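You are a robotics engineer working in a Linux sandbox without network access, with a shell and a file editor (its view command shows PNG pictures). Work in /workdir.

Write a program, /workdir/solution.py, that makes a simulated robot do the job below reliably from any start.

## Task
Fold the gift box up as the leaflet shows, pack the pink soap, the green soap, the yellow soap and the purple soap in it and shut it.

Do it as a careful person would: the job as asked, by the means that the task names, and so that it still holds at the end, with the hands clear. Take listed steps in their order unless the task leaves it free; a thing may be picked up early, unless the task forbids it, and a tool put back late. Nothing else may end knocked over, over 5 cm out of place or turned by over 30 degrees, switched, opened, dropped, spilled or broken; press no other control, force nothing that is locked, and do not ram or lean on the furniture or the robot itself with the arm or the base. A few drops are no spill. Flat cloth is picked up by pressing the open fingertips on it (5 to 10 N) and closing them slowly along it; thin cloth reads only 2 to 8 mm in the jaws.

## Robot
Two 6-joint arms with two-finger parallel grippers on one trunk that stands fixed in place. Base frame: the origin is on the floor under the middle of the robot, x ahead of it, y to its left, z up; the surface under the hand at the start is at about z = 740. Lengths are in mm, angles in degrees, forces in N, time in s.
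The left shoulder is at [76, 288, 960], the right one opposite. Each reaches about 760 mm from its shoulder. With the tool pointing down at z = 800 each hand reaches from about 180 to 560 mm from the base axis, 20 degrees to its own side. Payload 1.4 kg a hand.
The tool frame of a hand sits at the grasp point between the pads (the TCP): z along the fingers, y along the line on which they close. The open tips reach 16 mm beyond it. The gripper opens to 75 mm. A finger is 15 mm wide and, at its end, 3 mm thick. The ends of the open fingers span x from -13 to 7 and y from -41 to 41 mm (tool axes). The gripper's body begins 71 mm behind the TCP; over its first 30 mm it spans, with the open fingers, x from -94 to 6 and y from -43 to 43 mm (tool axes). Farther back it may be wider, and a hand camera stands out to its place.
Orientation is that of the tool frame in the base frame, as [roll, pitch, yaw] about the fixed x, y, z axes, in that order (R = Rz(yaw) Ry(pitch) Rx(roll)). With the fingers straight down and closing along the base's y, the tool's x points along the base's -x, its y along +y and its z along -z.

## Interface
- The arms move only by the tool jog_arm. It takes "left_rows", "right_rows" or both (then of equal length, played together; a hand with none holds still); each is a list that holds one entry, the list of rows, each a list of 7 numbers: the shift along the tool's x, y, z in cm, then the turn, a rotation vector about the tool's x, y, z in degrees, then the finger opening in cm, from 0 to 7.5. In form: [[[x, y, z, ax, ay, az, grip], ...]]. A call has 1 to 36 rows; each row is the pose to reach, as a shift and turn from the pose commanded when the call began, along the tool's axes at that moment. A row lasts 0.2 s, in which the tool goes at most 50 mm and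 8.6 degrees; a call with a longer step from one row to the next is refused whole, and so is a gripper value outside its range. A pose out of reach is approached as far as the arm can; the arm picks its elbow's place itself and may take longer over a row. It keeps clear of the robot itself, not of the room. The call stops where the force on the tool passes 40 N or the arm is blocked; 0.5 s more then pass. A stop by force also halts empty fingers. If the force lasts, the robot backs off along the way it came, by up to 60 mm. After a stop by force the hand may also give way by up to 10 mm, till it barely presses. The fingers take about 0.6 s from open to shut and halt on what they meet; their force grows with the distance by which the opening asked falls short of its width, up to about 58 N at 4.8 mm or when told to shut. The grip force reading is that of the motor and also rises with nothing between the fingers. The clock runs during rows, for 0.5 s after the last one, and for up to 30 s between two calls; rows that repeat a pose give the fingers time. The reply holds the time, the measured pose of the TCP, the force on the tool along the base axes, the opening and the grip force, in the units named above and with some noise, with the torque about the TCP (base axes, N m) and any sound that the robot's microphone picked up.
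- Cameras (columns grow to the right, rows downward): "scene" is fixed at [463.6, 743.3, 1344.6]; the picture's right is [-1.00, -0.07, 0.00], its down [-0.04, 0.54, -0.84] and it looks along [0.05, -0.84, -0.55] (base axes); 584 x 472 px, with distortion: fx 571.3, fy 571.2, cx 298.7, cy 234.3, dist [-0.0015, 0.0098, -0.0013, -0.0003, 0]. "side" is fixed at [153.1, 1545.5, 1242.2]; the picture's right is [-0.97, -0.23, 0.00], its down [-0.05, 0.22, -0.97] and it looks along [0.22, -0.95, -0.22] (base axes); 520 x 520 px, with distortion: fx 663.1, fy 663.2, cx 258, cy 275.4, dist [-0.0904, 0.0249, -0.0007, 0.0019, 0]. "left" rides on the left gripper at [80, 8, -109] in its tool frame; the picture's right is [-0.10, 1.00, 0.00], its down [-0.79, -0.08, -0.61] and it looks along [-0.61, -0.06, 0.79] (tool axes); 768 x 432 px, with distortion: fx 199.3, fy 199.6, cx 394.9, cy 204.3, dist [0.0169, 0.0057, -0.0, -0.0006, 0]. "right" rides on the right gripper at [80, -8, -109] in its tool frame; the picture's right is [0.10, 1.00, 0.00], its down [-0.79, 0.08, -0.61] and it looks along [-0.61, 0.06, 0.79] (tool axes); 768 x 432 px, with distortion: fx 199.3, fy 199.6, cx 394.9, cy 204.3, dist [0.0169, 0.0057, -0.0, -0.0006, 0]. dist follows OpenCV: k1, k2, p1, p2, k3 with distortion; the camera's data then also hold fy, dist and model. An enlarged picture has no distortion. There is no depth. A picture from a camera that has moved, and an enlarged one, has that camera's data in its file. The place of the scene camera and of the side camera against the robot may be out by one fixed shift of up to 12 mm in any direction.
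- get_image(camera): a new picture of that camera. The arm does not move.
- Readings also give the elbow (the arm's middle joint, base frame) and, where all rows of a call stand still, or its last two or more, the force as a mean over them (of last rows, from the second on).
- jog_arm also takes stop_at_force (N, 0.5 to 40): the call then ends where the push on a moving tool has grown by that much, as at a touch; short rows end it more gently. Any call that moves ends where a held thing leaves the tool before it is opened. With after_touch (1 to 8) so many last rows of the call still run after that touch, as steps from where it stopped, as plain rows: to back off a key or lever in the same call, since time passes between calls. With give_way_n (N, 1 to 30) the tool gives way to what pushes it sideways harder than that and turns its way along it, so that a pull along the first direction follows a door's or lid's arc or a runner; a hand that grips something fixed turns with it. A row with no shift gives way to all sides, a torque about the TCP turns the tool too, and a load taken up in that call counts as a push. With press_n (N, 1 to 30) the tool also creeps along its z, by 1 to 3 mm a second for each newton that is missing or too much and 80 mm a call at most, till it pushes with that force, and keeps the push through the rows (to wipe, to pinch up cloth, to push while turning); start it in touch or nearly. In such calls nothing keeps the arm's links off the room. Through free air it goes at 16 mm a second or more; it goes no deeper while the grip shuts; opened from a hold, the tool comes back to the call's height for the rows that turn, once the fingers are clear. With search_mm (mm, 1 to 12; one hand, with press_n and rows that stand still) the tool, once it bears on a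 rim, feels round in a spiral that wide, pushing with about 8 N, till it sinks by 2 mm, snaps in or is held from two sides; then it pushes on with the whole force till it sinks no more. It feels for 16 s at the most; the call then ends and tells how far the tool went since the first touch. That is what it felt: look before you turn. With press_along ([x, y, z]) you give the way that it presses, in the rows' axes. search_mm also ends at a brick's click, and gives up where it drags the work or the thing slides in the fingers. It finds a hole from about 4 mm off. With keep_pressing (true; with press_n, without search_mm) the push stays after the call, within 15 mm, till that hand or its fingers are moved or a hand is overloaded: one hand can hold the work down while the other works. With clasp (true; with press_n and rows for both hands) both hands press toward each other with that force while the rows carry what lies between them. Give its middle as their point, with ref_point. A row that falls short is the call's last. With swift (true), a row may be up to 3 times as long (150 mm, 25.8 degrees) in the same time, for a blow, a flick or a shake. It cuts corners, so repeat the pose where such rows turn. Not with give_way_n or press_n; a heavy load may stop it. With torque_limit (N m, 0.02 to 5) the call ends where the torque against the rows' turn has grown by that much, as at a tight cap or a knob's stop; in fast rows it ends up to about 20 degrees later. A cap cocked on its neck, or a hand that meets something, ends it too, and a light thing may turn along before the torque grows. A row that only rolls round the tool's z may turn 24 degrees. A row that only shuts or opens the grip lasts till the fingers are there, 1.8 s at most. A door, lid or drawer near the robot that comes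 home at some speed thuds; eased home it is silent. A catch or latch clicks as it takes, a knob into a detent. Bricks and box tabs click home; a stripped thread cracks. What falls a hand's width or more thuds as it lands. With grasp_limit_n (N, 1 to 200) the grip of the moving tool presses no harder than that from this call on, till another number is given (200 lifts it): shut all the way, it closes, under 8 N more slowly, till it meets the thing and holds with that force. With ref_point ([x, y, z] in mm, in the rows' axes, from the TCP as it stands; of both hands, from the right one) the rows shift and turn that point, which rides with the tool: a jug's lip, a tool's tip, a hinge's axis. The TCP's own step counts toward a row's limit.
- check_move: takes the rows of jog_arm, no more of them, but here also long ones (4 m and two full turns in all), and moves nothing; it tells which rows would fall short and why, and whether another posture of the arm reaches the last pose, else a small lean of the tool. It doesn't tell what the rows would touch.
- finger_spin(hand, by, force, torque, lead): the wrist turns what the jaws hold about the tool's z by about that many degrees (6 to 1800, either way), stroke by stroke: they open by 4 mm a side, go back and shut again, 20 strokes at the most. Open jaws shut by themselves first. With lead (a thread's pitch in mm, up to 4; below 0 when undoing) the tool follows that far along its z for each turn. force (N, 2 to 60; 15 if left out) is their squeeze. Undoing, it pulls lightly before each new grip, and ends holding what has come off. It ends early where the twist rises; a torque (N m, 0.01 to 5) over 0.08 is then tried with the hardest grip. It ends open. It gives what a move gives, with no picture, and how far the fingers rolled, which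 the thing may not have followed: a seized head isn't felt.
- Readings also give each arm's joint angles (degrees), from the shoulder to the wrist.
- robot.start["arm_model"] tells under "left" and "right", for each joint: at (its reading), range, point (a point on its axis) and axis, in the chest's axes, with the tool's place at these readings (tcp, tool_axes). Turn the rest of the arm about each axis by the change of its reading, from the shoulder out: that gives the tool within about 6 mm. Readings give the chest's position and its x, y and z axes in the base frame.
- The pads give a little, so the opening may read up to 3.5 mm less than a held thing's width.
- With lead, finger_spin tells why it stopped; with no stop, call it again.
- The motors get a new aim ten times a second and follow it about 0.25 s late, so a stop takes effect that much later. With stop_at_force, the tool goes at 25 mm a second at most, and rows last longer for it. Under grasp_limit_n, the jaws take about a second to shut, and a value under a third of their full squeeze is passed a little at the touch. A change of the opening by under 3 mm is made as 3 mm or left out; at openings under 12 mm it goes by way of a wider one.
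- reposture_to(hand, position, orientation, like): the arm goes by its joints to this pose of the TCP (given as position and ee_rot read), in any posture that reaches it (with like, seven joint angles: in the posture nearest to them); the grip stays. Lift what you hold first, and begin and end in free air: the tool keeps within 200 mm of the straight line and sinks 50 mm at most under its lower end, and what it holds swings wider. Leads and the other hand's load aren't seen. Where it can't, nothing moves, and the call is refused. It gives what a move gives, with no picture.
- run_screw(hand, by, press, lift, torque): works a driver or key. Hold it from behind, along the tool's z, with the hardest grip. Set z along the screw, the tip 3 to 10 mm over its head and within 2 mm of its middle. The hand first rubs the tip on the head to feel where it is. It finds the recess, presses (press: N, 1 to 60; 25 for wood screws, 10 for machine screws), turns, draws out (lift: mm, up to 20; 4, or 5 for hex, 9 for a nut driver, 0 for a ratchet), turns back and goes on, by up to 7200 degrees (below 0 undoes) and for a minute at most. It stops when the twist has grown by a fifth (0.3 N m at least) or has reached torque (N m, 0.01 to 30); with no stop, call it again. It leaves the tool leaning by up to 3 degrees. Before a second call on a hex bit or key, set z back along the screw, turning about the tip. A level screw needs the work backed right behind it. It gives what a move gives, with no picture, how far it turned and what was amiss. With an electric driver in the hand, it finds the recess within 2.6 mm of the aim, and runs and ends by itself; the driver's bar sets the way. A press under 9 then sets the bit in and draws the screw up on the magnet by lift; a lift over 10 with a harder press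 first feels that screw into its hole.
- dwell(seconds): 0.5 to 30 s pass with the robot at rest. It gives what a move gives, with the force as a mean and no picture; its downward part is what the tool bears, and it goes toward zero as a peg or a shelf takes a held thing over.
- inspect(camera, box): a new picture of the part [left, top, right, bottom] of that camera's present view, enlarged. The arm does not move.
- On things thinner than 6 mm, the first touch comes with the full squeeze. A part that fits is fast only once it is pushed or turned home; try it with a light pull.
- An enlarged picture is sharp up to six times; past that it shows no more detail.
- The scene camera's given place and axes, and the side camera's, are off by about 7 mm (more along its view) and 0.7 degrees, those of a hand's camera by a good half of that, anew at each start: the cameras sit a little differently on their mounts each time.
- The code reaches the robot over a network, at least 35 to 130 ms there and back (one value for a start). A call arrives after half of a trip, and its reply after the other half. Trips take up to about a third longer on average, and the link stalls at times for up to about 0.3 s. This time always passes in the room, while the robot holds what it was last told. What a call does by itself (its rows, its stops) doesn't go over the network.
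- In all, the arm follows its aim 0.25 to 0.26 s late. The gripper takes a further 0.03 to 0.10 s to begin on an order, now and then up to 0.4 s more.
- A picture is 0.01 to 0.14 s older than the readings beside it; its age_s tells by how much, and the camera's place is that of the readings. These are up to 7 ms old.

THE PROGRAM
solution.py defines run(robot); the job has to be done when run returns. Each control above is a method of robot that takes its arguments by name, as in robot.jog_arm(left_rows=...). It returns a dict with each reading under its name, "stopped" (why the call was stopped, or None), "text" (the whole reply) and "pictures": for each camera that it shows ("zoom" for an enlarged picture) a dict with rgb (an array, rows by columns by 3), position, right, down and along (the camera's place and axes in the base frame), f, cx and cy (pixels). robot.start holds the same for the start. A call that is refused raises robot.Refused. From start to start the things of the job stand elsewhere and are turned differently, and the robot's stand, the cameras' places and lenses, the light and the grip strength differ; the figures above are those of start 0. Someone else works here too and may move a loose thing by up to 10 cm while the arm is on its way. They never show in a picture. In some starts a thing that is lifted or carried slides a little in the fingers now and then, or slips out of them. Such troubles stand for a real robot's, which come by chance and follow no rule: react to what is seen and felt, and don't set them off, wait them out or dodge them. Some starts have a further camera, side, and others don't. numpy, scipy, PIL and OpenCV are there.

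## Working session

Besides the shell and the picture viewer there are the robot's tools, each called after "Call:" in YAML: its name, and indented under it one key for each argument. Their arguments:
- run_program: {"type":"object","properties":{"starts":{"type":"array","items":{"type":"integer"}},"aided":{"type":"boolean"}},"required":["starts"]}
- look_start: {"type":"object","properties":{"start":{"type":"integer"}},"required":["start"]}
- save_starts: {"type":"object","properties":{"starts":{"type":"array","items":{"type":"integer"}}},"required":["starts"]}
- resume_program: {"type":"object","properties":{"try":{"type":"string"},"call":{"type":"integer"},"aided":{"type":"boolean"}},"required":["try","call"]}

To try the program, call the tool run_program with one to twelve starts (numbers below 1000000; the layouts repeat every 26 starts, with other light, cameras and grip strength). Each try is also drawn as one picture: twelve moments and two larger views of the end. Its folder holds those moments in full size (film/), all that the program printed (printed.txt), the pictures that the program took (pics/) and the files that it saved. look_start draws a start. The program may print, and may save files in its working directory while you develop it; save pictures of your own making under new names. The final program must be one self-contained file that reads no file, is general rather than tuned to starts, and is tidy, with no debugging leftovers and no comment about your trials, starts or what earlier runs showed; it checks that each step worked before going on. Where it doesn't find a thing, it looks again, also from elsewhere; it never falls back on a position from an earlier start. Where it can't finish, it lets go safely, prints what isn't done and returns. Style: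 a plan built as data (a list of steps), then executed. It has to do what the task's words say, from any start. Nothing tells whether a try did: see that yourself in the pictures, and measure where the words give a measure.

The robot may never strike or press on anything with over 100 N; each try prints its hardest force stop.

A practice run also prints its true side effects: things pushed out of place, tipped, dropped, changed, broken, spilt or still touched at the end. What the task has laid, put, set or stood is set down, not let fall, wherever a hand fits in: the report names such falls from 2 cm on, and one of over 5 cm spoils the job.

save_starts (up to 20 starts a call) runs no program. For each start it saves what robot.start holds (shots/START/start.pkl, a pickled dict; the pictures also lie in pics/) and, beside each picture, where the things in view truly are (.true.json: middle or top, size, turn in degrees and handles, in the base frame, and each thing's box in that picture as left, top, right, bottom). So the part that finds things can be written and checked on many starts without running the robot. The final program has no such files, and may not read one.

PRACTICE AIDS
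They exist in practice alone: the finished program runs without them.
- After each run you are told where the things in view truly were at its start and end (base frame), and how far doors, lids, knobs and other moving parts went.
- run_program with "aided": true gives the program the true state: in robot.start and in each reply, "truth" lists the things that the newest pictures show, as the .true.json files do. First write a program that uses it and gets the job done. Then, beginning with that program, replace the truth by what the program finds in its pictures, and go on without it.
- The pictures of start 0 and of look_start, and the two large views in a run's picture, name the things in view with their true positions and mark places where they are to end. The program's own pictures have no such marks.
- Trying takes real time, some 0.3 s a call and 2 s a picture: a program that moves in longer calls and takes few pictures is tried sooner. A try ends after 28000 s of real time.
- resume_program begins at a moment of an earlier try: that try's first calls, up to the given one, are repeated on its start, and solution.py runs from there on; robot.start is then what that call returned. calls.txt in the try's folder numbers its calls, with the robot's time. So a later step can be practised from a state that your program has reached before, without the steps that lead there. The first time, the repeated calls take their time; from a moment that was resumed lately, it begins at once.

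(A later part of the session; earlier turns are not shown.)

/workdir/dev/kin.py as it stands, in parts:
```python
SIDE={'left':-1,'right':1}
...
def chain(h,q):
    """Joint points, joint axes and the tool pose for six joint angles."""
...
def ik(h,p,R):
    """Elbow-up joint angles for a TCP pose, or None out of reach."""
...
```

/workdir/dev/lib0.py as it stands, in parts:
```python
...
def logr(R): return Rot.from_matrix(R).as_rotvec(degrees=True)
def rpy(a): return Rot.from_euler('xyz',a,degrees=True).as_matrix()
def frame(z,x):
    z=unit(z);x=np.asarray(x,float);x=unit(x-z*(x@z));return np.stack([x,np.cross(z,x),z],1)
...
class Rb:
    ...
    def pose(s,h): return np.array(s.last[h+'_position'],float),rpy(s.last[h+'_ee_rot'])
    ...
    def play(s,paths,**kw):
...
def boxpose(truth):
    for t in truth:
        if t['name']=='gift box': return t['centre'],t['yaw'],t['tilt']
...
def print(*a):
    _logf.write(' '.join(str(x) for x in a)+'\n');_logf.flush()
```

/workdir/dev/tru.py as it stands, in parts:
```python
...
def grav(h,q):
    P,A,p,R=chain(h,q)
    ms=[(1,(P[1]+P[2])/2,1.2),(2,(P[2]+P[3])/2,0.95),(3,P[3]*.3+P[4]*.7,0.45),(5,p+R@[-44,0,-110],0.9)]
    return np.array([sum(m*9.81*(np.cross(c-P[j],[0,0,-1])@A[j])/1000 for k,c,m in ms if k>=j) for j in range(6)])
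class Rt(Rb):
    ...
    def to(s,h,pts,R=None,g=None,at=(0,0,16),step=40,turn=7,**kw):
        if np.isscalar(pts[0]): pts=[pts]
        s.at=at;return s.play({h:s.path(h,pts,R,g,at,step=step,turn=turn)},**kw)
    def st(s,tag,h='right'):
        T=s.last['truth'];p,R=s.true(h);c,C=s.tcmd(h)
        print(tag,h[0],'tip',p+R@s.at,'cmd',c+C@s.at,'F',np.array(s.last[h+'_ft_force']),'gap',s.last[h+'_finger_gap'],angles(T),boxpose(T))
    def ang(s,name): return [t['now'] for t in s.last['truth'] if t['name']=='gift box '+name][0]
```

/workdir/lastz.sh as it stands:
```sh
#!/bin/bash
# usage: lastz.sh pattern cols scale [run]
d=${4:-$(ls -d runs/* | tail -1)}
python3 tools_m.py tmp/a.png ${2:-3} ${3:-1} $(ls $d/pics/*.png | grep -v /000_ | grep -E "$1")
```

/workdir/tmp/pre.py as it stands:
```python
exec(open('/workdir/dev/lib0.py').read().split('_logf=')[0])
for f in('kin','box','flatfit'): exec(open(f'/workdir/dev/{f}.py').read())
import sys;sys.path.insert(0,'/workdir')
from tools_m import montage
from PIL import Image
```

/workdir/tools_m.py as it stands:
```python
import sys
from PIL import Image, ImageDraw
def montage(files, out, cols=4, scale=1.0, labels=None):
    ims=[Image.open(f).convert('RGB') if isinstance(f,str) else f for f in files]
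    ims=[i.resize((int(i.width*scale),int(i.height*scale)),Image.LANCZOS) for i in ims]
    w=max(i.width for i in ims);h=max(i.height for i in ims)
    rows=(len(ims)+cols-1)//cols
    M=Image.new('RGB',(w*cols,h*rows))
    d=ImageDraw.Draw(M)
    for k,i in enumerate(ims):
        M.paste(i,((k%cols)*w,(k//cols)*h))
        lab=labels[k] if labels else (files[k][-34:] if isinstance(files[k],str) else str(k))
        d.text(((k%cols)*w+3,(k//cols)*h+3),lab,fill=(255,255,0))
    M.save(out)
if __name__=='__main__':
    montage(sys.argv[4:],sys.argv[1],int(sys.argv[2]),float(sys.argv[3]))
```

```bash
cd /workdir
for r in 011 012; do echo == $r; grep -v TEXT runs/${r}_start22/log.txt | sed 's/(\[[0-9., ]*\], -[0-9.]*, [0-9]*)//' | cut -c1-170 | head -36; done
```

```text
== 011
push 12 28 {} r cmd [400.   64.9 759.4] err [  0.6 -24.8   1.9] [-4.2  1.1 -0.4] F [-5.7 -9.1  1.3] gap 75.0
   arc 10 {} r cmd [400.   68.3 787.1] err [-4.6 -8.8 -8.6] [-2.2  0.8  0.5] F [ 1.   0.6 -0.4] gap 75.0
   arc 20 {} r cmd [400.   73.2 794. ] err [ 2.7 -4.4 -2.6] [-0.7 -0.5 -0.1] F [-1.  -1.4 -0.1] gap 75.0
   arc 30 {} r cmd [400.   79.5 799.7] err [ 2.9 -2.5  0.7] [-0.3 -0.8 -0. ] F [-6.4 -5.5  0.5] gap 75.0
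   arc 40 {} r cmd [400.   86.9 804. ] err [ 3.  -1.8  1.4] [-0.2 -0.8 -0. ] F [ 1.8  1.1 -0.5] gap 75.0
   arc 50 {} r cmd [400.   95.  806.6] err [ 3.2 -2.   1.7] [-0.1 -0.7 -0. ] F [-2.8 -2.3 -0.6] gap 75.0
   arc 60 {} r cmd [400.  103.4 807.3] err [ 2.2 -1.9  2.5] [-0.1 -0.6 -0. ] F [-7.7 -6.8 -0.3] gap 75.0
   arc 70 {} r cmd [400.  111.8 806.1] err [ 2.3 -8.1  3.9] [-0.6  0.  -0.1] F [-4.3 -7.3  0.8] gap 74.8
back {} r cmd [400.   81.8 806.1] err [ 0.  -1.  -1.6] [-0.3  0.1 -0.1] F [0.3 0.5 0.9] gap 75.0
back {} r cmd [400.   61.8 806.1] err [-2.4 -1.6 -4.3] [-0.6  0.4  0. ] F [-1.9 -1.  -0.1] gap 75.0
wait {} r cmd [400.   61.8 806.1] err [-2.1 -1.9 -3.9] [-0.6  0.4 -0.1] F [ 1.5  1.5 -0.1] gap 75.0
in 0 {} r cmd [400.  111.8 806.1] err [ 2.5 -8.1  3.1] [-0.4  0.2 -0.1] F [-5.7 -6.9  0.5] gap 74.8
back {} r cmd [400.   76.8 806.1] err [-1.9 -2.7 -5. ] [-0.6  0.5 -0.1] F [4.8 4.2 0.1] gap 75.0
in 10 {} r cmd [400.  121.8 806.1] err [  1.5 -18.6   3.1] [-0.6  0.4 -0.2] F [-5.  -6.  -0.2] gap 74.8
back {} r cmd [400.   76.8 806.1] err [ -2.1 -13.4  -5. ] [-0.7  0.4 -0.1] F [ 4.3  4.1 -0.7] gap 75.0
in 20 {} r cmd [400.  131.8 806.1] err [  0.6 -28.7   2.7] [-0.6  0.6 -0.1] F [-7.1 -8.6  1.5] gap 74.8
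back {} r cmd [400.   76.8 806.1] err [ -2.3 -22.2  -3.4] [-0.5  0.3  0. ] F [ 3.9  2.4 -0.1] gap 75.0
in 30 {} r cmd [400.  141.8 806.1] err [  1.8 -38.7   3.2] [-0.4  0.4  0. ] F [-4.5 -6.3  0.6] gap 74.8
back {} r cmd [400.   76.8 806.1] err [ -1.7 -32.5  -3.5] [-0.4  0.3 -0.1] F [ 7.   6.  -1.6] gap 75.0
== 012
push 22 30 {} r cmd [400.   36.4 750.5] err [  4.2 -26.   11.5] [-4.1  0.8 -1.2] F [-2.3 -8.5  6.4] gap 30.8
   arc 5 {'right side': 0.6} r cmd [400.   37.9 779. ] err [  4.5 -27.3 -14.4] [-4.8  0.3 -1. ] F [ 2.3 -4.7 -1.4] gap 30.8
   arc 10 {'right side': 3.0} r cmd [400.   39.6 781.3] err [  4.  -28.8 -15.4] [-5.4  0.3 -0.9] F [ 1.  -5.5 -1.2] gap 30.8
   arc 20 {'right side': 6.4} r cmd [400.   44.  785.5] err [  3.6 -32.  -16.5] [-6.2  0.2 -0.9] F [ 2.5 -5.4 -3.5] gap 30.8
   arc 30 {} r cmd [400.   49.3 788.6] err [-3.4 -5.2 -5.9] [-1.9  0.4  0.3] F [-0.5 -0.2 -0.6] gap 30.4
   arc 40 {} r cmd [400.   55.4 790.6] err [ 1.4 -3.1 -1.2] [-0.8 -0.4 -0.1] F [-0.7 -1.4  0. ] gap 30.4
   arc 50 {} r cmd [400.   62.  791.3] err [ 2.5 -1.9  1.8] [-0.4 -0.7 -0.1] F [-4.  -3.   0.2] gap 30.4
   arc 60 {} r cmd [400.   68.8 790.5] err [ 1.3 -2.1  0.6] [-0.4 -0.5 -0. ] F [-2.3 -2.8  0.3] gap 30.4
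   arc 70 {} r cmd [400.   75.5 788.3] err [ 1.1 -2.   1.4] [-0.2 -0.4 -0. ] F [-1.9 -2.5  0.2] gap 30.4
back {} r cmd [400.   25.5 788.3] err [-1.1 -0.5 -3.6] [-0.5  0.4  0. ] F [ 3.5  3.2 -0.6] gap 30.4
back {} r cmd [400.   -4.5 788.3] err [-1.5 -0.  -3.4] [-0.6  0.5  0. ] F [ 5.6  3.7 -2. ] gap 30.4
wait {} r cmd [400.   -4.5 788.3] err [-1.7 -0.1 -3.8] [-0.6  0.6  0. ] F [ 1.6  0.2 -0.3] gap 30.4
```

```bash
cd /workdir; cat > dev/e4.py <<'EOF'
def run(robot):
    b=Rt(robot);h='left'
    robot.get_image(camera='scene')
    def lean(a): return frame([0,np.sin(np.radians(a)),-np.cos(np.radians(a))],[-1,0,0])
    for gap,press,sq in [(64,30,8),(64,45,14),(74,45,8)]:
        print('--',gap,press,sq)
        c,yaw,_=boxpose(b.last['truth']);e=c[1]+134.7;x=c[0]
        k=dict(at=(0,gap/2,16))
        b.to(h,[x,e+7,775],lean(-5),gap,**k)
        b.to(h,[x,e+7,735],step=10,**k);b.st('down',h)
        b.to(h,[x,e-10,736],step=10,**k);b.st('in',h)
        e=boxpose(b.last['truth'])[0][1]+134.7
        b.to(h,[x,e-2,740-press],lean(-2),step=10,**k);b.st('press',h)
        b.to(h,[x,e-2,740-press],g=0,grasp_limit_n=sq,**k);b.st('squeeze',h);print(b.last['left_finger_force'])
        g=b.last['left_finger_gap'];k=dict(at=(0,-g/2,16))
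        if g>40:
          for a in (8,16,24,32,40,48,56):
            b.to(h,[x,e-2-(gap+g)/2+g*0+(gap-g)/2,742-press],lean(a),**k);b.st(f'lean {a}',h)
            if a in(16,40): robot.inspect(camera='left',box=[300,120,500,240])
            if b.last['left_finger_gap']<35: break
        b.to(h,[x,e-g,775],g=75,grasp_limit_n=200,**k);b.st('off',h)
        if b.ang('left side')>5: break
    robot.get_image(camera='scene')
EOF
cat >> dev/tru.py <<'EOF'
def angles(truth):
    return ' '.join(''.join(w[0] for w in t['name'][9:].split())+'=%.1f'%t['now'] for t in sorted(truth,key=lambda t:t['name']) if 'now' in t and abs(t['now'])>1.3)
EOF
cat dev/lib0.py dev/kin.py dev/tru.py dev/e4.py > solution.py
```

```text
(no output)
```

Call:
run_program:
  starts: [22]
  aided: true

```text
start 22: the program ran to its end; ended at 34 s after 21 calls; force stops 0; side effects: none; picture: runs/018_start22/film.png
truly, at the start (base frame, mm): gift box middle [401.0, 130.0, 741.0], turned -90.0 degrees; soap middle [421.0, -88.0, 754.0], turned 79.0 degrees; gift box inside top [403.0, 130.0, 743.0], turned -90.0 degrees; soap middle [488.0, -101.0, 754.0], turned 119.0 degrees; soap middle [554.0, -113.0, 754.0], turned 159.0 degrees; soap middle [621.0, -126.0, 754.0], turned -161.0 degrees; gift box front wall middle [316.0, 130.0, 741.0], turned to -0.0 degrees (shut 90.0, open 0.0); gift box left front ear middle [314.0, 241.0, 741.0], turned to -0.0 degrees (shut 90.0, open 0.0); gift box left side middle [402.0, 241.0, 741.0], turned to -0.0 degrees (shut 90.0, open 0.0); gift box wall top middle [288.0, 130.0, 741.0], turned to -0.0 degrees (shut 90.0, open 0.0); gift box inner wall middle [261.0, 130.0, 741.0], turned to -0.0 degrees (shut 90.0, open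 0.0); gift box back wall middle [487.0, 130.0, 741.0], turned to -0.0 degrees (shut 90.0, open 0.0); gift box left back ear middle [487.0, 240.0, 741.0], turned to 0.0 degrees (shut 90.0, open 0.0); gift box right front ear middle [314.0, 20.0, 741.0], turned to -0.0 degrees (shut 90.0, open 0.0); gift box right side middle [401.0, 19.0, 741.0], turned to -0.0 degrees (shut 90.0, open 0.0); soap tray middle [521.0, -107.0, 745.0], turned -101.0 degrees
truly, at the end (base frame, mm): gift box middle [404.0, 126.0, 742.0], turned -90.0 degrees; soap middle [421.0, -88.0, 754.0], turned 79.0 degrees; gift box inside top [405.0, 126.0, 743.0], turned -90.0 degrees; soap middle [488.0, -101.0, 754.0], turned 119.0 degrees; soap middle [554.0, -113.0, 754.0], turned 159.0 degrees; soap middle [621.0, -126.0, 754.0], turned -161.0 degrees; gift box left side middle [404.0, 236.0, 744.0], turned to 5.5 degrees (shut 90.0, open 0.0); gift box left back ear middle [489.0, 236.0, 744.0], turned to 0.0 degrees (shut 90.0, open 0.0); gift box left front ear middle [316.0, 236.0, 744.0], turned to 0.0 degrees (shut 90.0, open 0.0); gift box back wall middle [490.0, 126.0, 742.0], turned to 0.0 degrees (shut 90.0, open 0.0); gift box front wall middle [318.0, 126.0, 742.0], turned to 0.0 degrees (shut 90.0, open 0.0); gift box wall top middle [291.0, 126.0, 742.0], turned to -0.0 degrees (shut 90.0, open 0.0); gift box inner wall middle [264.0, 126.0, 742.0], turned to -0.0 degrees (shut 90.0, open 0.0); gift box left lid wing middle [573.0, 226.0, 742.0], turned to 0.0 degrees (shut 90.0, open 0.0); gift box lid middle [570.0, 126.0, 742.0], turned to -0.0 degrees (shut 90.0, open 0.0); gift box right side middle [404.0, 15.0, 742.0], turned to 0.0 degrees (shut 90.0, open 0.0)
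truly, parts that move: gift box front wall turns from 90 (shut) to 0 (open) degrees: -0 at the start, -0 to 0.1 on the way, 0 at the end; gift box left front ear turns from 90 (shut) to 0 (open) degrees: -0 at the start, -0 to -0 on the way, 0 at the end; gift box left side turns from 90 (shut) to 0 (open) degrees: -0 at the start, -0 to 12.6 on the way, 5.5 at the end; gift box wall top turns from 90 (shut) to 0 (open) degrees: -0 at the start, -0 to -0 on the way, -0 at the end; gift box inner wall turns from 90 (shut) to 0 (open) degrees: -0 at the start, -0 to -0 on the way, -0 at the end; gift box back wall turns from 90 (shut) to 0 (open) degrees: -0 at the start, -0 to -0 on the way, 0 at the end; gift box left back ear turns from 90 (shut) to 0 (open) degrees: 0 at the start, 0 to 0 on the way, 0 at the end; gift box right front ear turns from 90 (shut) to 0 (open) degrees: -0 at the start, -0 to -0 on the way, -0 at the end
```

```bash
cd /workdir; d=$(ls -d runs/* | tail -1); cat $d/log.txt
```

```text
-- 64 30 8
down l tip [402.3 271.4 739.8] cmd [400.8 271.7 735. ] F [-3.8 -0.7  3.3] gap 64.0  ([401.0, 130.0, 741.0], -90.0, 0)
in l tip [400.8 259.6 740.1] cmd [400.8 254.8 736. ] F [-2.4  0.   0.9] gap 64.0  ([402.0, 124.0, 742.0], -90.0, 0)
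press l tip [400.9 259.9 738. ] cmd [400.8 256.8 710. ] F [-2.6  3.2 16.4] gap 64.0  ([402.0, 124.0, 741.0], -90.0, 0)
squeeze l tip [400.9 259.9 738.2] cmd [400.8 256.8 710. ] F [-1.2  3.4 14.9] gap 62.0  ([402.0, 123.0, 741.0], -90.0, 0)
7.4
lean 8 l tip [401.1 196.5 741.1] cmd [400.8 194.8 712. ] F [ 1.1  2.9 17.4] gap 61.6 ls=12.6 ([402.0, 123.0, 741.0], -90.0, 0)
lean 16 l tip [403.4 189.6 735.3] cmd [400.9 194.8 712. ] F [-3.   0.  11.4] gap 16.0  ([403.0, 130.0, 741.0], -90.0, 0)
off l tip [399.6 198.3 771.2] cmd [400.9 196.8 775. ] F [ 4.7 -2.  -1.8] gap 74.8  ([402.0, 130.0, 742.0], -90.0, 0)
-- 64 45 14
down l tip [403.  271.8 739.7] cmd [401.8 271.7 735. ] F [-0.1 -0.3  4.3] gap 63.8  ([402.0, 130.0, 742.0], -90.0, 0)
in l tip [401.6 258.8 739.7] cmd [401.8 254.8 736. ] F [-5.1  2.2  3.1] gap 64.0  ([403.0, 123.0, 742.0], -90.0, 0)
press l tip [401.6 259.3 737.1] cmd [401.8 255.8 695. ] F [-4.6  5.2 21.5] gap 63.6  ([403.0, 123.0, 741.0], -90.0, 0)
squeeze l tip [401.6 259.2 737.1] cmd [401.8 255.8 695. ] F [-2.7  4.2 23.5] gap 62.8  ([403.0, 123.0, 741.0], -90.0, 0)
13.0
lean 8 l tip [402.  195.5 739.5] cmd [401.8 193.  697. ] F [-3.2  3.2 22.7] gap 62.2 ls=12.4 ([403.0, 123.0, 741.0], -90.0, 0)
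lean 16 l tip [402.5 192.7 738. ] cmd [401.9 193.  697. ] F [ 1.9  0.1 20. ] gap 46.6 ls=5.5 ([403.0, 123.0, 741.0], -90.0, 0)
lean 24 l tip [403.  189.4 732.9] cmd [401.9 193.  697.1] F [-4.8 -0.4 16.8] gap 26.4 ls=5.5 ([404.0, 126.0, 741.0], -90.0, 0)
off l tip [396.6 200.7 772. ] cmd [401.9 195.  775.1] F [ 3.3 -0.9 -1.3] gap 74.6 ls=5.5 ([404.0, 126.0, 742.0], -90.0, 0)
```

```bash
cd /workdir; cat > dev/e4.py <<'EOF'
def run(robot):
    b=Rt(robot);h='left'
    robot.get_image(camera='scene');b.last=robot.dwell(seconds=0.5)
    def lean(a): return frame([0,np.sin(np.radians(a)),-np.cos(np.radians(a))],[-1,0,0])
    def geo():
        c,yaw,_=boxpose(b.last['truth']);return c[0],c[1]+86.5
    x,y=geo();gap=64;press=30
    k=dict(at=(0,-gap/2,16))
    b.to(h,[x,y-8,775],lean(-2),gap,**k)
    b.to(h,[x,y-8,735],step=10,**k);b.st('down',h)
    b.to(h,[x,y-12,735],step=10,**k);b.st('in',h)
    b.to(h,[x,y-12,712],step=10,**k);b.st('press',h)
    b.to(h,[x,y-12,712],g=0,grasp_limit_n=8,**k);b.st('squeeze',h)
    k=dict(at=(0,-b.last['left_finger_gap']/2,16))
    for a in (10,20,30,40):
        b.to(h,[x,y-12,712],lean(a),**k);b.st(f'lean {a}',h)
    robot.get_image(camera='scene')
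    b.to(h,[x,y-12,735],g=75,grasp_limit_n=200,**k);b.st('open',h)
    b.to(h,[x,y-12,790],lean(0),**k);b.st('off',h)
    b.last=robot.dwell(seconds=10);b.st('wait',h)
    x,y=geo()
    b.to(h,[x,y+22,738],step=15);b.st('down',h)
    for g in (55,40,25,12,0):
        b.to(h,[x,y-10+g/2 if g>15 else y,742 if g>20 else 752],g=g,step=5,grasp_limit_n=15);b.st(f'close {g}',h)
    for a in (0,10,20,30,40,50):
        b.to(h,[x,y,741.4],lean(a),g=0,at=(0,0,16+11),grasp_limit_n=15);b.st(f'lean {a}',h)
        b.to(h,[x,y,741.4],lean(a/2),g=50,at=(0,0,16+11));b.st(f'     open',h)
    robot.get_image(camera='scene')
    b.last=robot.dwell(seconds=20);b.st('wait',h)
EOF
cat dev/lib0.py dev/kin.py dev/tru.py dev/e4.py > solution.py; tail -3 runs/018_start22/calls.txt
```

```text
19 32.6 s jog_arm
20 33.7 s jog_arm
21 33.9 s get_image
```

Call:
resume_program:
  try: "018_start22"
  call: 21
  aided: true

```text
start 22: the program ran to its end; ended at 110 s after 35 calls; force stops 0; side effects: gift box left side is still touched; picture: runs/019_start22/film.png
truly, at the start (base frame, mm): gift box middle [401.0, 130.0, 741.0], turned -90.0 degrees; soap middle [421.0, -88.0, 754.0], turned 79.0 degrees; gift box inside top [403.0, 130.0, 743.0], turned -90.0 degrees; soap middle [488.0, -101.0, 754.0], turned 119.0 degrees; soap middle [554.0, -113.0, 754.0], turned 159.0 degrees; soap middle [621.0, -126.0, 754.0], turned -161.0 degrees; gift box front wall middle [316.0, 130.0, 741.0], turned to -0.0 degrees (shut 90.0, open 0.0); gift box left front ear middle [314.0, 241.0, 741.0], turned to -0.0 degrees (shut 90.0, open 0.0); gift box left side middle [402.0, 241.0, 741.0], turned to -0.0 degrees (shut 90.0, open 0.0); gift box wall top middle [288.0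, 130.0, 741.0], turned to -0.0 degrees (shut 90.0, open 0.0); gift box inner wall middle [261.0, 130.0, 741.0], turned to -0.0 degrees (shut 90.0, open 0.0); gift box back wall middle [487.0, 130.0, 741.0], turned to -0.0 degrees (shut 90.0, open 0.0); gift box left back ear middle [487.0, 240.0, 741.0], turned to 0.0 degrees (shut 90.0, open 0.0); gift box right front ear middle [314.0, 20.0, 741.0], turned to -0.0 degrees (shut 90.0, open 0.0); gift box right side middle [401.0, 19.0, 741.0], turned to -0.0 degrees (shut 90.0, open 0.0); soap tray middle [521.0, -107.0, 745.0], turned -101.0 degrees
truly, at the end (base frame, mm): gift box middle [400.0, 58.0, 742.0], turned -89.0 degrees; soap middle [419.0, -114.0, 754.0], turned 85.0 degrees; gift box inside top [402.0, 58.0, 743.0], turned -89.0 degrees; soap middle [487.0, -121.0, 754.0], turned 126.0 degrees; soap middle [555.0, -127.0, 754.0], turned 167.0 degrees; soap middle [623.0, -131.0, 754.0], turned -152.0 degrees; gift box left side middle [398.0, 168.0, 743.0], turned to 2.7 degrees (shut 90.0, open 0.0); gift box left back ear middle [483.0, 170.0, 743.0], turned to 0.4 degrees (shut 90.0, open 0.0); gift box left front ear middle [310.0, 166.0, 743.0], turned to 0.0 degrees (shut 90.0, open 0.0); gift box back wall middle [486.0, 60.0, 742.0], turned to -0.0 degrees (shut 90.0, open 0.0); gift box left lid wing middle [567.0, 161.0, 742.0], turned to 0.4 degrees (shut 90.0, open 0.0); gift box front wall middle [315.0, 56.0, 742.0], turned to 0.1 degrees (shut 90.0, open 0.0); gift box wall top middle [287.0, 55.0, 742.0], turned to -0.0 degrees (shut 90.0, open 0.0); gift box lid middle [567.0, 62.0, 742.0], turned to -0.0 degrees (shut 90.0, open 0.0); gift box inner wall middle [260.0, 54.0,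 742.0], turned to -0.0 degrees (shut 90.0, open 0.0); gift box right side middle [403.0, -53.0, 742.0], turned to -0.0 degrees (shut 90.0, open 0.0)
truly, parts that move: gift box front wall turns from 90 (shut) to 0 (open) degrees: -0 at the start, -0 to 0.1 on the way, 0.1 at the end; gift box left front ear turns from 90 (shut) to 0 (open) degrees: -0 at the start, -0 to -0 on the way, 0 at the end; gift box left side turns from 90 (shut) to 0 (open) degrees: -0 at the start, -0 to 12.6 on the way, 2.7 at the end; gift box wall top turns from 90 (shut) to 0 (open) degrees: -0 at the start, -0 to -0 on the way, -0 at the end; gift box inner wall turns from 90 (shut) to 0 (open) degrees: -0 at the start, -0 to -0 on the way, -0 at the end; gift box back wall turns from 90 (shut) to 0 (open) degrees: -0 at the start, -0 to 0.2 on the way, -0 at the end; gift box left back ear turns from 90 (shut) to 0 (open) degrees: 0 at the start, 0 to 0.4 on the way, 0.4 at the end; gift box right front ear turns from 90 (shut) to 0 (open) degrees: -0 at the start, -0 to -0 on the way, -0 at the end
```

```bash
cd /workdir; d=$(ls -d runs/* | tail -1); cat $d/log.txt
```

```text
down l tip [409.5 199.6 744.9] cmd [403.8 204.5 735. ] F [-3.1  0.4  4.5] gap 63.6  ([404.0, 126.0, 742.0], -90.0, 1)
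in l tip [408.9 197.6 744.9] cmd [403.8 200.6 735. ] F [-3.3  1.3  4.2] gap 63.6  ([404.0, 126.0, 742.0], -90.0, 1)
press l tip [409.1 198.  742.3] cmd [403.8 200.6 712. ] F [-3.4  1.2 15.9] gap 63.6  ([404.0, 126.0, 743.0], -90.0, 1)
squeeze l tip [410.1 204.5 740.7] cmd [403.8 200.6 712. ] F [ 0.3  1.7 14.5] gap 41.6  ([404.0, 123.0, 742.0], -90.0, 0)
lean 10 l tip [410.  206.7 738.9] cmd [403.9 200.6 712. ] F [-3.9  3.5 11.8] gap 19.8 ls=2.2 ([405.0, 126.0, 742.0], -90.0, 0)
lean 20 l tip [410.4 202.5 734.1] cmd [403.9 200.6 712.1] F [-0.1  0.8  5.4] gap 0.0 ls=3.0 ([407.0, 130.0, 742.0], -89.0, 0)
lean 30 l tip [410.1 203.8 731.2] cmd [403.9 200.6 712.1] F [-3.2  2.6  6.2] gap 0.0 ls=3.0 ([407.0, 130.0, 741.0], -89.0, 0)
lean 40 l tip [408.8 205.7 728.7] cmd [403.9 200.6 712.1] F [-4.2  5.   4.3] gap 0.0 ls=3.4 ([407.0, 130.0, 741.0], -89.0, 0)
open l tip [406.2 212.3 754.1] cmd [403.9 200.6 735.1] F [-4.   5.3  6.1] gap 74.6 ls=4.2 ([405.0, 112.0, 741.0], -88.0, 0)
off l tip [406.8 195.6 789.3] cmd [403.8 200.6 790. ] F [ 2.6 -1.1 -0.4] gap 75.0 ls=4.3 ([405.0, 105.0, 742.0], -87.0, 0)
wait l tip [406.8 195.8 789.3] cmd [403.8 200.6 790. ] F [-0.2 -0.4 -1.4] gap 75.0 ls=4.3 ([405.0, 105.0, 742.0], -87.0, 0)
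down l tip [411.6 209.4 742.6] cmd [404.8 213.6 738. ] F [-0.9  1.3  1.2] gap 74.8 ls=4.3 ([405.0, 105.0, 742.0], -87.0, 0)
close 55 l tip [408.3 205.7 743.5] cmd [404.8 209.1 742. ] F [ 0.4  0.  -2.6] gap 56.8 ls=4.6 ([405.0, 97.0, 742.0], -87.0, 0)
close 40 l tip [409.7 199.1 745.2] cmd [404.8 201.6 742. ] F [ 3.8 -0.7 -1.2] gap 42.0 ls=5.7 ([404.0, 83.0, 742.0], -88.0, 0)
close 25 l tip [410.9 191.1 745.9] cmd [404.9 194.1 742. ] F [ 4.8  0.4 -1.8] gap 27.2 ls=5.6 ([403.0, 69.0, 742.0], -89.0, 0)
close 12 l tip [408.2 189.4 751.2] cmd [404.9 191.6 752. ] F [-3.6  0.3  0.1] gap 12.2 ls=4.9 ([402.0, 64.0, 742.0], -89.0, 0)
close 0 l tip [407.4 188.3 752.2] cmd [404.9 191.6 752. ] F [ 0.   0.4 -1.2] gap 0.8 ls=4.9 ([402.0, 64.0, 742.0], -89.0, 0)
lean 0 l tip [407.5 188.2 741.3] cmd [404.8 191.6 741.4] F [-0.5  0.6 -0.9] gap 0.8 ls=4.9 ([402.0, 64.0, 742.0], -89.0, 0)
     open l tip [407.7 188.4 741.4] cmd [404.8 191.6 741.4] F [ 0.7  0.2 -0.2] gap 50.4 ls=4.9 ([402.0, 64.0, 742.0], -89.0, 0)
lean 10 l tip [411.1 186.1 745.4] cmd [404.9 191.6 741.4] F [ 2.5 -1.4 -0.4] gap 38.4 ls=4.9 ([402.0, 64.0, 742.0], -89.0, 0)
     open l tip [406.8 185.9 741.1] cmd [404.9 191.6 741.4] F [ 2.1 -1.5 -1.4] gap 50.4 ls=4.9 ([402.0, 64.0, 742.0], -89.0, 0)
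lean 20 l tip [409.9 187.1 744.8] cmd [404.9 191.6 741.5] F [ 4.6 -3.1 -1.4] gap 23.4 ls=4.9 ([402.0, 64.0, 742.0], -89.0, 0)
     open l tip [408.  187.1 741.2] cmd [404.9 191.6 741.4] F [-0.3 -0.1 -0.4] gap 50.4 ls=4.9 ([402.0, 64.0, 742.0], -89.0, 0)
lean 30 l tip [410.8 186.8 745.4] cmd [404.9 191.6 741.5] F [-5.5  2.9  2.5] gap 32.4 ls=4.8 ([402.0, 64.0, 742.0], -89.0, 0)
     open l tip [407.7 187.3 741.6] cmd [404.9 191.6 741.5] F [ 2.3 -2.3 -0.1] gap 50.4 ls=4.3 ([401.0, 61.0, 742.0], -90.0, 0)
lean 40 l tip [409.9 186.5 747.3] cmd [404.9 191.6 741.5] F [ 0.3 -0.8 -0.6] gap 29.4 ls=4.3 ([401.0, 61.0, 742.0], -90.0, 0)
     open l tip [409.4 187.9 743.7] cmd [404.9 191.6 741.5] F [ 6.5 -2.6 -2.7] gap 50.2 ls=3.6 ([401.0, 58.0, 742.0], -89.0, 0)
lean 50 l tip [410.7 185.3 748.8] cmd [404.9 191.5 741.5] F [-6.9  5.8  3.7] gap 26.0 ls=4.3 ([401.0, 59.0, 742.0], -89.0, 0)
     open l tip [409.3 191.3 746. ] cmd [404.9 191.6 741.5] F [ 4.4 -2.3  0.4] gap 49.8 ls=2.4 ([401.0, 58.0, 742.0], -89.0, 0)
wait l tip [408.8 191.6 745.8] cmd [404.9 191.6 741.5] F [ 1.  -0.6  1.6] gap 49.8 ls=2.7 ([400.0, 58.0, 742.0], -89.0, 0)
```

```bash
cd /workdir
cat > tmp/fr.py <<'EOF'
exec(open('/workdir/tmp/pre.py').read())
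exec(open('/workdir/dev/tru.py').read())
np.set_printoptions(precision=2)
for run in('015_start22','015_start9'):
  H=pickle.load(open(f'runs/{run}/hist.pkl','rb'))
  for h in SIDE:
    rows=[];prev=None
    for cmd,r in H:
        q=ik(h,np.array(r[h+'_position']),rpy(r[h+'_ee_rot']));c=ik(h,*cmd[h])
        if prev is not None and abs(c-prev).max()>1: rows.append((c-prev,c-q,grav(h,q)))
        prev=c
    d,e,g=map(np.array,zip(*rows));print(run,h)
    for j in range(6):
        m=abs(d[:,j])>3;A=np.stack([np.sign(d[m,j]),np.ones(m.sum()),g[m,j]],1);x=np.linalg.lstsq(A,e[m,j],rcond=None)[0]
        print(j,x,'res %.2f'%(e[m,j]-A@x).std(),(e[m,j]*np.sign(d[m,j]))[:12])
EOF
python3 tmp/fr.py
```

```text
015_start22 left
0 [ 0.17 -0.04  0.  ] res 0.09 [0.12 0.25 0.14 0.11 0.19 0.15 0.17 0.26 0.05 0.04 0.23 0.2 ]
1 [ 0.25 -0.43  0.05] res 0.13 [0.31 0.22 0.38 0.11 0.03 0.36 0.37 0.57 0.25 0.42 0.27 0.48]
2 [ 0.16  0.57 -0.13] res 0.21 [ 0.12 -0.01  0.08 -0.17 -0.34  0.15  0.21  0.42  0.33  0.38  0.39  0.09]
3 [ 0.19 -0.1  -0.3 ] res 0.17 [ 0.51  0.1   0.07  0.27 -0.22  0.01  0.12  0.11  0.4   0.31  0.48  0.03]
4 [ 0.11  0.12 -0.82] res 0.06 [0.5  0.04 0.45 0.1  0.2  0.24 0.25 0.16 0.19 0.42 0.24 0.19]
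5 [  0.23  -0.03 -66.33] res 0.11 [ 0.33 -0.01  0.33  0.18  0.17  0.19  0.41  0.3   0.4   0.17  0.27  0.11]
015_start22 right
0 [0.09 0.06 0.  ] res 0.08 [ 0.02  0.01  0.26  0.13  0.16  0.15  0.08  0.15  0.05 -0.12  0.13]
1 [ 0.48  0.84 -0.08] res 0.21 [0.13 0.4  0.68 0.49 0.38 0.4  0.9  0.4  0.37 0.18 0.64 0.21]
2 [ 0.31 -0.6   0.13] res 0.46 [-0.96  0.94  0.6   0.28 -0.06  0.86  0.28  0.84  0.24  0.28  0.03  0.45]
3 [ 0.37 -0.21  0.32] res 0.36 [ 0.88  0.69 -0.25  0.78  0.11  0.88  0.32  0.53 -0.05  0.08  0.05  0.14]
4 [ 0.19  0.01 -0.35] res 0.11 [0.37 0.09 0.24 0.11 0.34 0.33 0.35 0.35 0.15 0.17 0.03 0.19]
5 [  0.16   0.01 -57.68] res 0.13 [ 0.04  0.31  0.19  0.    0.27  0.14  0.4   0.31  0.25  0.02 -0.05  0.18]
015_start9 left
0 [0.12 0.03 0.  ] res 0.13 [ 0.02  0.17  0.07 -0.05  0.17 -0.07  0.09  0.22  0.25  0.15  0.01  0.11]
1 [ 0.47  1.17 -0.13] res 0.19 [ 0.68 -0.07  0.32  0.33  0.44  0.49  0.51  0.38  0.49  0.53  0.46  0.27]
2 [ 0.15 -1.31  0.29] res 0.34 [-0.45 -0.7  -0.13  0.02  0.18  0.62  0.08  0.27  0.29  0.67  0.12  0.23]
3 [0.09 0.06 0.07] res 0.26 [-0.26 -0.45 -0.16 -0.01  0.03  0.    0.16  0.09  0.62 -0.09  0.3   0.46]
4 [0.26 0.   0.38] res 0.13 [0.19 0.22 0.27 0.13 0.29 0.07 0.26 0.21 0.53 0.32 0.03 0.44]
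5 [  0.2   -0.05 -94.22] res 0.18 [ 0.29 -0.1   0.17  0.3   0.31 -0.03  0.51  0.08 -0.02  0.29  0.27  0.3 ]
015_start9 right
0 [ 0.14 -0.    0.  ] res 0.07 [ 0.17  0.15  0.11  0.17 -0.02  0.26  0.11  0.2   0.14  0.02  0.16  0.16]
1 [ 0.4  -0.13  0.02] res 0.30 [ 0.43 -0.18  0.23  0.14  0.51  0.47  0.66  0.34  0.32  0.41  0.5   1.16]
2 [ 0.07  1.3  -0.29] res 0.81 [ 0.6  -0.77 -0.07 -0.33 -1.73  0.14  0.33  0.94 -0.13 -0.06  0.22  0.64]
3 [ 0.3  -0.06  0.44] res 0.50 [-0.26  0.43 -0.64 -0.17  0.19  1.23  0.01  0.36  0.62 -0.03  0.48  0.02]
4 [ 0.23  0.06 -0.5 ] res 0.13 [ 0.16  0.48  0.49  0.37  0.28  0.23 -0.02  0.2   0.42  0.32 -0.05  0.38]
5 [  0.26   0.   106.94] res 0.12 [0.1  0.16 0.33 0.17 0.08 0.47 0.09 0.23 0.22 0.1  0.27 0.41]
```

```bash
cd /workdir; cat >> dev/tru.py <<'EOF'
BAND=np.array([.15,.45,.5,.35,.2,.2])
def settle(s,h,tol=0.8,n=5):
    pt,Rt_=s.cmd[h];qt=ik(h,pt,Rt_);qc=qt.copy();log=[]
    for it in range(n):
        p,R=s.pose(h);q=ik(h,p,R);e=qt-q;err=np.linalg.norm(p+R@s.at-pt-Rt_@s.at);log.append(round(err,1))
        if err<tol and np.linalg.norm(logr(R@Rt_.T))<.4: break
        d=np.sign(e);lag=np.maximum((qc-q)*d,BAND*.8)
        qc=np.where(abs(e)>.04,qt+d*lag,qc)
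        s.play({h:[(*chain(h,qc)[2:],s.grip[h])]*1})
    print('   settle',log,np.round(qc-qt,2).tolist())
Rt.settle=settle
EOF
cat > dev/e4.py <<'EOF'
def run(robot):
    b=Rt(robot);h='left'
    robot.get_image(camera='scene');b.last=robot.dwell(seconds=0.5)
    def lean(a): return frame([0,np.sin(np.radians(a)),-np.cos(np.radians(a))],[-1,0,0])
    def geo():
        c,yaw,_=boxpose(b.last['truth']);return c[0],c[1]+86.5
    x,y=geo();gap=72;press=30
    k=dict(at=(0,-gap/2,16))
    b.to(h,[x,y-12,775],lean(-2),gap,**k);b.settle(h)
    b.to(h,[x,y-12,755],**k);b.settle(h)
    b.to(h,[x,y-12,736],step=10,**k);b.st('down',h)
    b.to(h,[x,y-26,736],step=10,**k);b.st('in',h)
    x,y=geo()
    b.to(h,[x,y-24,712],step=10,**k);b.st('press',h)
    b.to(h,[x,y-24,712],g=0,grasp_limit_n=8,**k);b.st('squeeze',h)
    k=dict(at=(0,-b.last['left_finger_gap']/2,16))
    for a in (8,16,24,32,40):
        b.to(h,[x,y-24,712],lean(a),**k);b.st(f'lean {a}',h)
        robot.inspect(camera='left',box=[320,120,500,240])
        if b.last['left_finger_gap']<35: break
    b.to(h,[x,y-24,735],g=75,grasp_limit_n=200,**k);b.st('open',h)
    b.to(h,[x,y-24,790],lean(0),**k);b.st('off',h)
    robot.get_image(camera='scene')
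EOF
cat dev/lib0.py dev/kin.py dev/tru.py dev/e4.py > solution.py
```

```text
(no output)
```

Call:
resume_program:
  try: "018_start22"
  call: 21
  aided: true

```text
start 22: the program ran to its end; ended at 63 s after 27 calls; force stops 0; side effects: none; picture: runs/020_start22/film.png
truly, at the start (base frame, mm): gift box middle [401.0, 130.0, 741.0], turned -90.0 degrees; soap middle [421.0, -88.0, 754.0], turned 79.0 degrees; gift box inside top [403.0, 130.0, 743.0], turned -90.0 degrees; soap middle [488.0, -101.0, 754.0], turned 119.0 degrees; soap middle [554.0, -113.0, 754.0], turned 159.0 degrees; soap middle [621.0, -126.0, 754.0], turned -161.0 degrees; gift box front wall middle [316.0, 130.0, 741.0], turned to -0.0 degrees (shut 90.0, open 0.0); gift box left front ear middle [314.0, 241.0, 741.0], turned to -0.0 degrees (shut 90.0, open 0.0); gift box left side middle [402.0, 241.0, 741.0], turned to -0.0 degrees (shut 90.0, open 0.0); gift box wall top middle [288.0, 130.0, 741.0], turned to -0.0 degrees (shut 90.0, open 0.0); gift box inner wall middle [261.0, 130.0, 741.0], turned to -0.0 degrees (shut 90.0, open 0.0); gift box back wall middle [487.0, 130.0, 741.0], turned to -0.0 degrees (shut 90.0, open 0.0); gift box left back ear middle [487.0, 240.0, 741.0], turned to 0.0 degrees (shut 90.0, open 0.0); gift box right front ear middle [314.0, 20.0, 741.0], turned to -0.0 degrees (shut 90.0, open 0.0); gift box right side middle [401.0, 19.0, 741.0], turned to -0.0 degrees (shut 90.0, open 0.0); soap tray middle [521.0, -107.0, 745.0], turned -101.0 degrees
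truly, at the end (base frame, mm): gift box middle [404.0, 115.0, 742.0], turned -90.0 degrees; soap middle [421.0, -88.0, 754.0], turned 79.0 degrees; gift box inside top [406.0, 115.0, 743.0], turned -90.0 degrees; soap middle [488.0, -101.0, 754.0], turned 119.0 degrees; soap middle [554.0, -113.0, 754.0], turned 159.0 degrees; soap middle [621.0, -126.0, 754.0], turned -161.0 degrees; gift box left side middle [404.0, 225.0, 744.0], turned to 5.7 degrees (shut 90.0, open 0.0); gift box left back ear middle [489.0, 225.0, 744.0], turned to 0.0 degrees (shut 90.0, open 0.0); gift box left front ear middle [316.0, 225.0, 744.0], turned to 0.0 degrees (shut 90.0, open 0.0); gift box back wall middle [490.0, 115.0, 742.0], turned to -0.0 degrees (shut 90.0, open 0.0); gift box front wall middle [318.0, 114.0, 742.0], turned to 0.1 degrees (shut 90.0, open 0.0); gift box wall top middle [291.0, 114.0, 742.0], turned to -0.0 degrees (shut 90.0, open 0.0); gift box left lid wing middle [573.0, 215.0, 742.0], turned to 0.0 degrees (shut 90.0, open 0.0); gift box inner wall middle [264.0, 114.0, 742.0], turned to -0.0 degrees (shut 90.0, open 0.0); gift box lid middle [570.0, 115.0, 742.0], turned to 0.0 degrees (shut 90.0, open 0.0); gift box right side middle [405.0, 4.0, 742.0], turned to 0.0 degrees (shut 90.0, open 0.0)
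truly, parts that move: gift box front wall turns from 90 (shut) to 0 (open) degrees: -0 at the start, -0 to 0.1 on the way, 0.1 at the end; gift box left front ear turns from 90 (shut) to 0 (open) degrees: -0 at the start, -0 to -0 on the way, 0 at the end; gift box left side turns from 90 (shut) to 0 (open) degrees: -0 at the start, -0 to 15.8 on the way, 5.7 at the end; gift box wall top turns from 90 (shut) to 0 (open) degrees: -0 at the start, -0 to -0 on the way, -0 at the end; gift box inner wall turns from 90 (shut) to 0 (open) degrees: -0 at the start, -0 to -0 on the way, -0 at the end; gift box back wall turns from 90 (shut) to 0 (open) degrees: -0 at the start, -0 to -0 on the way, -0 at the end; gift box left back ear turns from 90 (shut) to 0 (open) degrees: 0 at the start, 0 to 0 on the way, 0 at the end; gift box right front ear turns from 90 (shut) to 0 (open) degrees: -0 at the start, -0 to -0 on the way, -0 at the end
```

```bash
cd /workdir; d=$(ls -d runs/* | tail -1); cat $d/log.txt; ./lastz.sh zoom 3 0.55
```

```text
   settle [np.float64(6.7), np.float64(2.2), np.float64(5.3), np.float64(3.5), np.float64(2.2)] [-0.57, 0.36, -0.4, 0.65, 0.64, -1.24]
   settle [np.float64(6.6), np.float64(5.0), np.float64(3.5), np.float64(3.3), np.float64(2.0)] [-0.52, 0.44, 0.4, -0.28, 0.53, -0.71]
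down l tip [407.6 195.7 742.8] cmd [403.8 200.6 736. ] F [-0.3  0.5  1.3] gap 71.6 ls=5.5 ([404.0, 126.0, 742.0], -90.0, 0)
in l tip [408.6 183.8 742.7] cmd [403.8 186.6 736. ] F [-0.1  0.2  0.8] gap 71.6 ls=5.5 ([404.0, 119.0, 742.0], -90.0, 0)
press l tip [408.9 182.5 740.7] cmd [403.8 181.6 712. ] F [-3.9  4.  13.6] gap 71.6 ls=5.5 ([405.0, 119.0, 741.0], -90.0, 0)
squeeze l tip [409.  182.6 740.7] cmd [403.8 181.6 712. ] F [-1.3  4.3 13.3] gap 70.0 ls=6.5 ([404.0, 119.0, 741.0], -90.0, 0)
lean 8 l tip [408.9 183.3 741. ] cmd [403.8 181.6 712. ] F [-2.7  3.8 13.2] gap 69.2 ls=15.8 ([404.0, 119.0, 741.0], -90.0, 0)
lean 16 l tip [410.  179.2 738.6] cmd [403.9 181.6 712. ] F [-4.7  2.1 11.4] gap 49.2 ls=5.7 ([405.0, 116.0, 741.0], -90.0, 0)
lean 24 l tip [410.7 176.4 733.8] cmd [403.9 181.6 712.1] F [-4.2  1.8  8.7] gap 30.0 ls=5.7 ([405.0, 119.0, 741.0], -90.0, 0)
open l tip [408.4 188.4 744.4] cmd [403.9 181.6 735.1] F [-1.2  1.3  3.4] gap 74.8 ls=5.7 ([404.0, 116.0, 741.0], -90.0, 0)
off l tip [407.2 176.4 790.4] cmd [403.9 181.6 790. ] F [ 5.2 -1.6 -2.5] gap 75.0 ls=5.7 ([404.0, 115.0, 742.0], -90.0, 0)
```

```bash
cd /workdir
sed -i 's/log.append(round(err,1))/log.append(round(float(err),1))/' dev/tru.py
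cat > dev/e4.py <<'EOF'
def run(robot):
    b=Rt(robot);h='left'
    robot.get_image(camera='scene');b.last=robot.dwell(seconds=0.5)
    def lean(a): return frame([0,np.sin(np.radians(a)),-np.cos(np.radians(a))],[-1,0,0])
    def geo():
        c,yaw,_=boxpose(b.last['truth']);return c[0],c[1]+86.5
    for sq,press in((22,55),(22,55),(30,55)):
        x,y=geo();gap=74
        k=dict(at=(0,-gap/2,16))
        b.to(h,[x,y-16,765],lean(-4),gap,**k);b.settle(h)
        b.to(h,[x,y-16,738],step=10,**k);b.st('down',h)
        b.to(h,[x,y-32,738],step=10,**k);b.st('in',h)
        x,y=geo();d=gap-48*np.cos(np.radians(b.ang('left side')))
        b.to(h,[x,y-d,742-press],lean(-1),step=10,**k);b.st('press',h)
        b.to(h,[x,y-d,742-press],g=0,grasp_limit_n=sq,**k);b.st('squeeze',h)
        k=dict(at=(0,-b.last['left_finger_gap']/2,16))
        for a in (6,12,18,24,30,36):
            b.to(h,[x,y-d,742-press],lean(a),**k);b.st(f'lean {a}',h)
            if b.last['left_finger_gap']<45: break
        b.to(h,[x,y-d,742-press],g=75,grasp_limit_n=200,**k);b.st('open',h)
        b.to(h,[x,y-d,790],lean(0),**k);b.st('off',h)
        if b.ang('left side')>25: break
    else: return
    b.last=robot.dwell(seconds=10);b.st('wait',h)
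    x,y=geo()
    b.to(h,[x,y+22,750],step=15);b.st('down',h)
    b.to(h,[x,y+30,720],step=15);b.st('down',h)
    for g in (55,40,25,12,0):
        b.to(h,[x,y-6+g/2 if g>15 else y,720 if g>20 else 752],g=g,step=5,grasp_limit_n=15);b.st(f'close {g}',h)
    for a in (0,10,20,30,40,50):
        b.to(h,[x,y,741.4],lean(a),g=0,at=(0,0,16+11),grasp_limit_n=15);b.st(f'lean {a}',h)
        b.to(h,[x,y,741.4],lean(a/2),g=50,at=(0,0,16+11));b.st(f'     open',h)
    robot.get_image(camera='scene')
    b.last=robot.dwell(seconds=20);b.st('wait',h)
EOF
cat dev/lib0.py dev/kin.py dev/tru.py dev/e4.py > solution.py
```

```text
(no output)
```

Call:
run_program:
  starts: [22]
  aided: true

```text
start 22: the program ran to its end; ended at 64 s after 46 calls; force stops 0; side effects: none; picture: runs/021_start22/film.png
truly, at the start (base frame, mm): gift box middle [401.0, 130.0, 741.0], turned -90.0 degrees; soap middle [421.0, -88.0, 754.0], turned 79.0 degrees; gift box inside top [403.0, 130.0, 743.0], turned -90.0 degrees; soap middle [488.0, -101.0, 754.0], turned 119.0 degrees; soap middle [554.0, -113.0, 754.0], turned 159.0 degrees; soap middle [621.0, -126.0, 754.0], turned -161.0 degrees; gift box front wall middle [316.0, 130.0, 741.0], turned to -0.0 degrees (shut 90.0, open 0.0); gift box left front ear middle [314.0, 241.0, 741.0], turned to -0.0 degrees (shut 90.0, open 0.0); gift box left side middle [402.0, 241.0, 741.0], turned to -0.0 degrees (shut 90.0, open 0.0); gift box wall top middle [288.0, 130.0, 741.0], turned to -0.0 degrees (shut 90.0, open 0.0); gift box inner wall middle [261.0, 130.0, 741.0], turned to -0.0 degrees (shut 90.0, open 0.0); gift box back wall middle [487.0, 130.0, 741.0], turned to -0.0 degrees (shut 90.0, open 0.0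); gift box left back ear middle [487.0, 240.0, 741.0], turned to 0.0 degrees (shut 90.0, open 0.0); gift box right front ear middle [314.0, 20.0, 741.0], turned to -0.0 degrees (shut 90.0, open 0.0); gift box right side middle [401.0, 19.0, 741.0], turned to -0.0 degrees (shut 90.0, open 0.0); soap tray middle [521.0, -107.0, 745.0], turned -101.0 degrees
truly, at the end (base frame, mm): gift box middle [402.0, 106.0, 742.0], turned -89.0 degrees; soap middle [421.0, -88.0, 754.0], turned 79.0 degrees; gift box inside top [403.0, 106.0, 743.0], turned -89.0 degrees; soap middle [488.0, -101.0, 754.0], turned 119.0 degrees; soap middle [554.0, -113.0, 754.0], turned 159.0 degrees; soap middle [621.0, -126.0, 754.0], turned -161.0 degrees; gift box left side middle [400.0, 215.0, 748.0], turned to 14.4 degrees (shut 90.0, open 0.0); gift box left back ear middle [485.0, 216.0, 747.0], turned to 0.0 degrees (shut 90.0, open 0.0); gift box left front ear middle [313.0, 214.0, 747.0], turned to 0.0 degrees (shut 90.0, open 0.0); gift box back wall middle [487.0, 107.0, 742.0], turned to 0.0 degrees (shut 90.0, open 0.0); gift box front wall middle [316.0, 104.0, 742.0], turned to 0.2 degrees (shut 90.0, open 0.0); gift box wall top middle [288.0, 104.0, 742.0], turned to -0.0 degrees (shut 90.0, open 0.0); gift box left lid wing middle [569.0, 207.0, 742.0], turned to 0.0 degrees (shut 90.0, open 0.0); gift box inner wall middle [262.0, 104.0, 742.0], turned to -0.0 degrees (shut 90.0, open 0.0); gift box lid middle [568.0, 108.0, 742.0], turned to -0.0 degrees (shut 90.0, open 0.0); gift box right side middle [403.0, -5.0, 742.0], turned to 0.1 degrees (shut 90.0, open 0.0)
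truly, parts that move: gift box front wall turns from 90 (shut) to 0 (open) degrees: -0 at the start, -0 to 0.3 on the way, 0.2 at the end; gift box left front ear turns from 90 (shut) to 0 (open) degrees: -0 at the start, -0 to -0 on the way, 0 at the end; gift box left side turns from 90 (shut) to 0 (open) degrees: -0 at the start, -0 to 37.5 on the way, 14.4 at the end; gift box wall top turns from 90 (shut) to 0 (open) degrees: -0 at the start, -0 to -0 on the way, -0 at the end; gift box inner wall turns from 90 (shut) to 0 (open) degrees: -0 at the start, -0 to -0 on the way, -0 at the end; gift box back wall turns from 90 (shut) to 0 (open) degrees: -0 at the start, -0 to 0.1 on the way, 0 at the end; gift box left back ear turns from 90 (shut) to 0 (open) degrees: 0 at the start, 0 to 0 on the way, 0 at the end; gift box right front ear turns from 90 (shut) to 0 (open) degrees: -0 at the start, -0 to -0 on the way, -0 at the end
```

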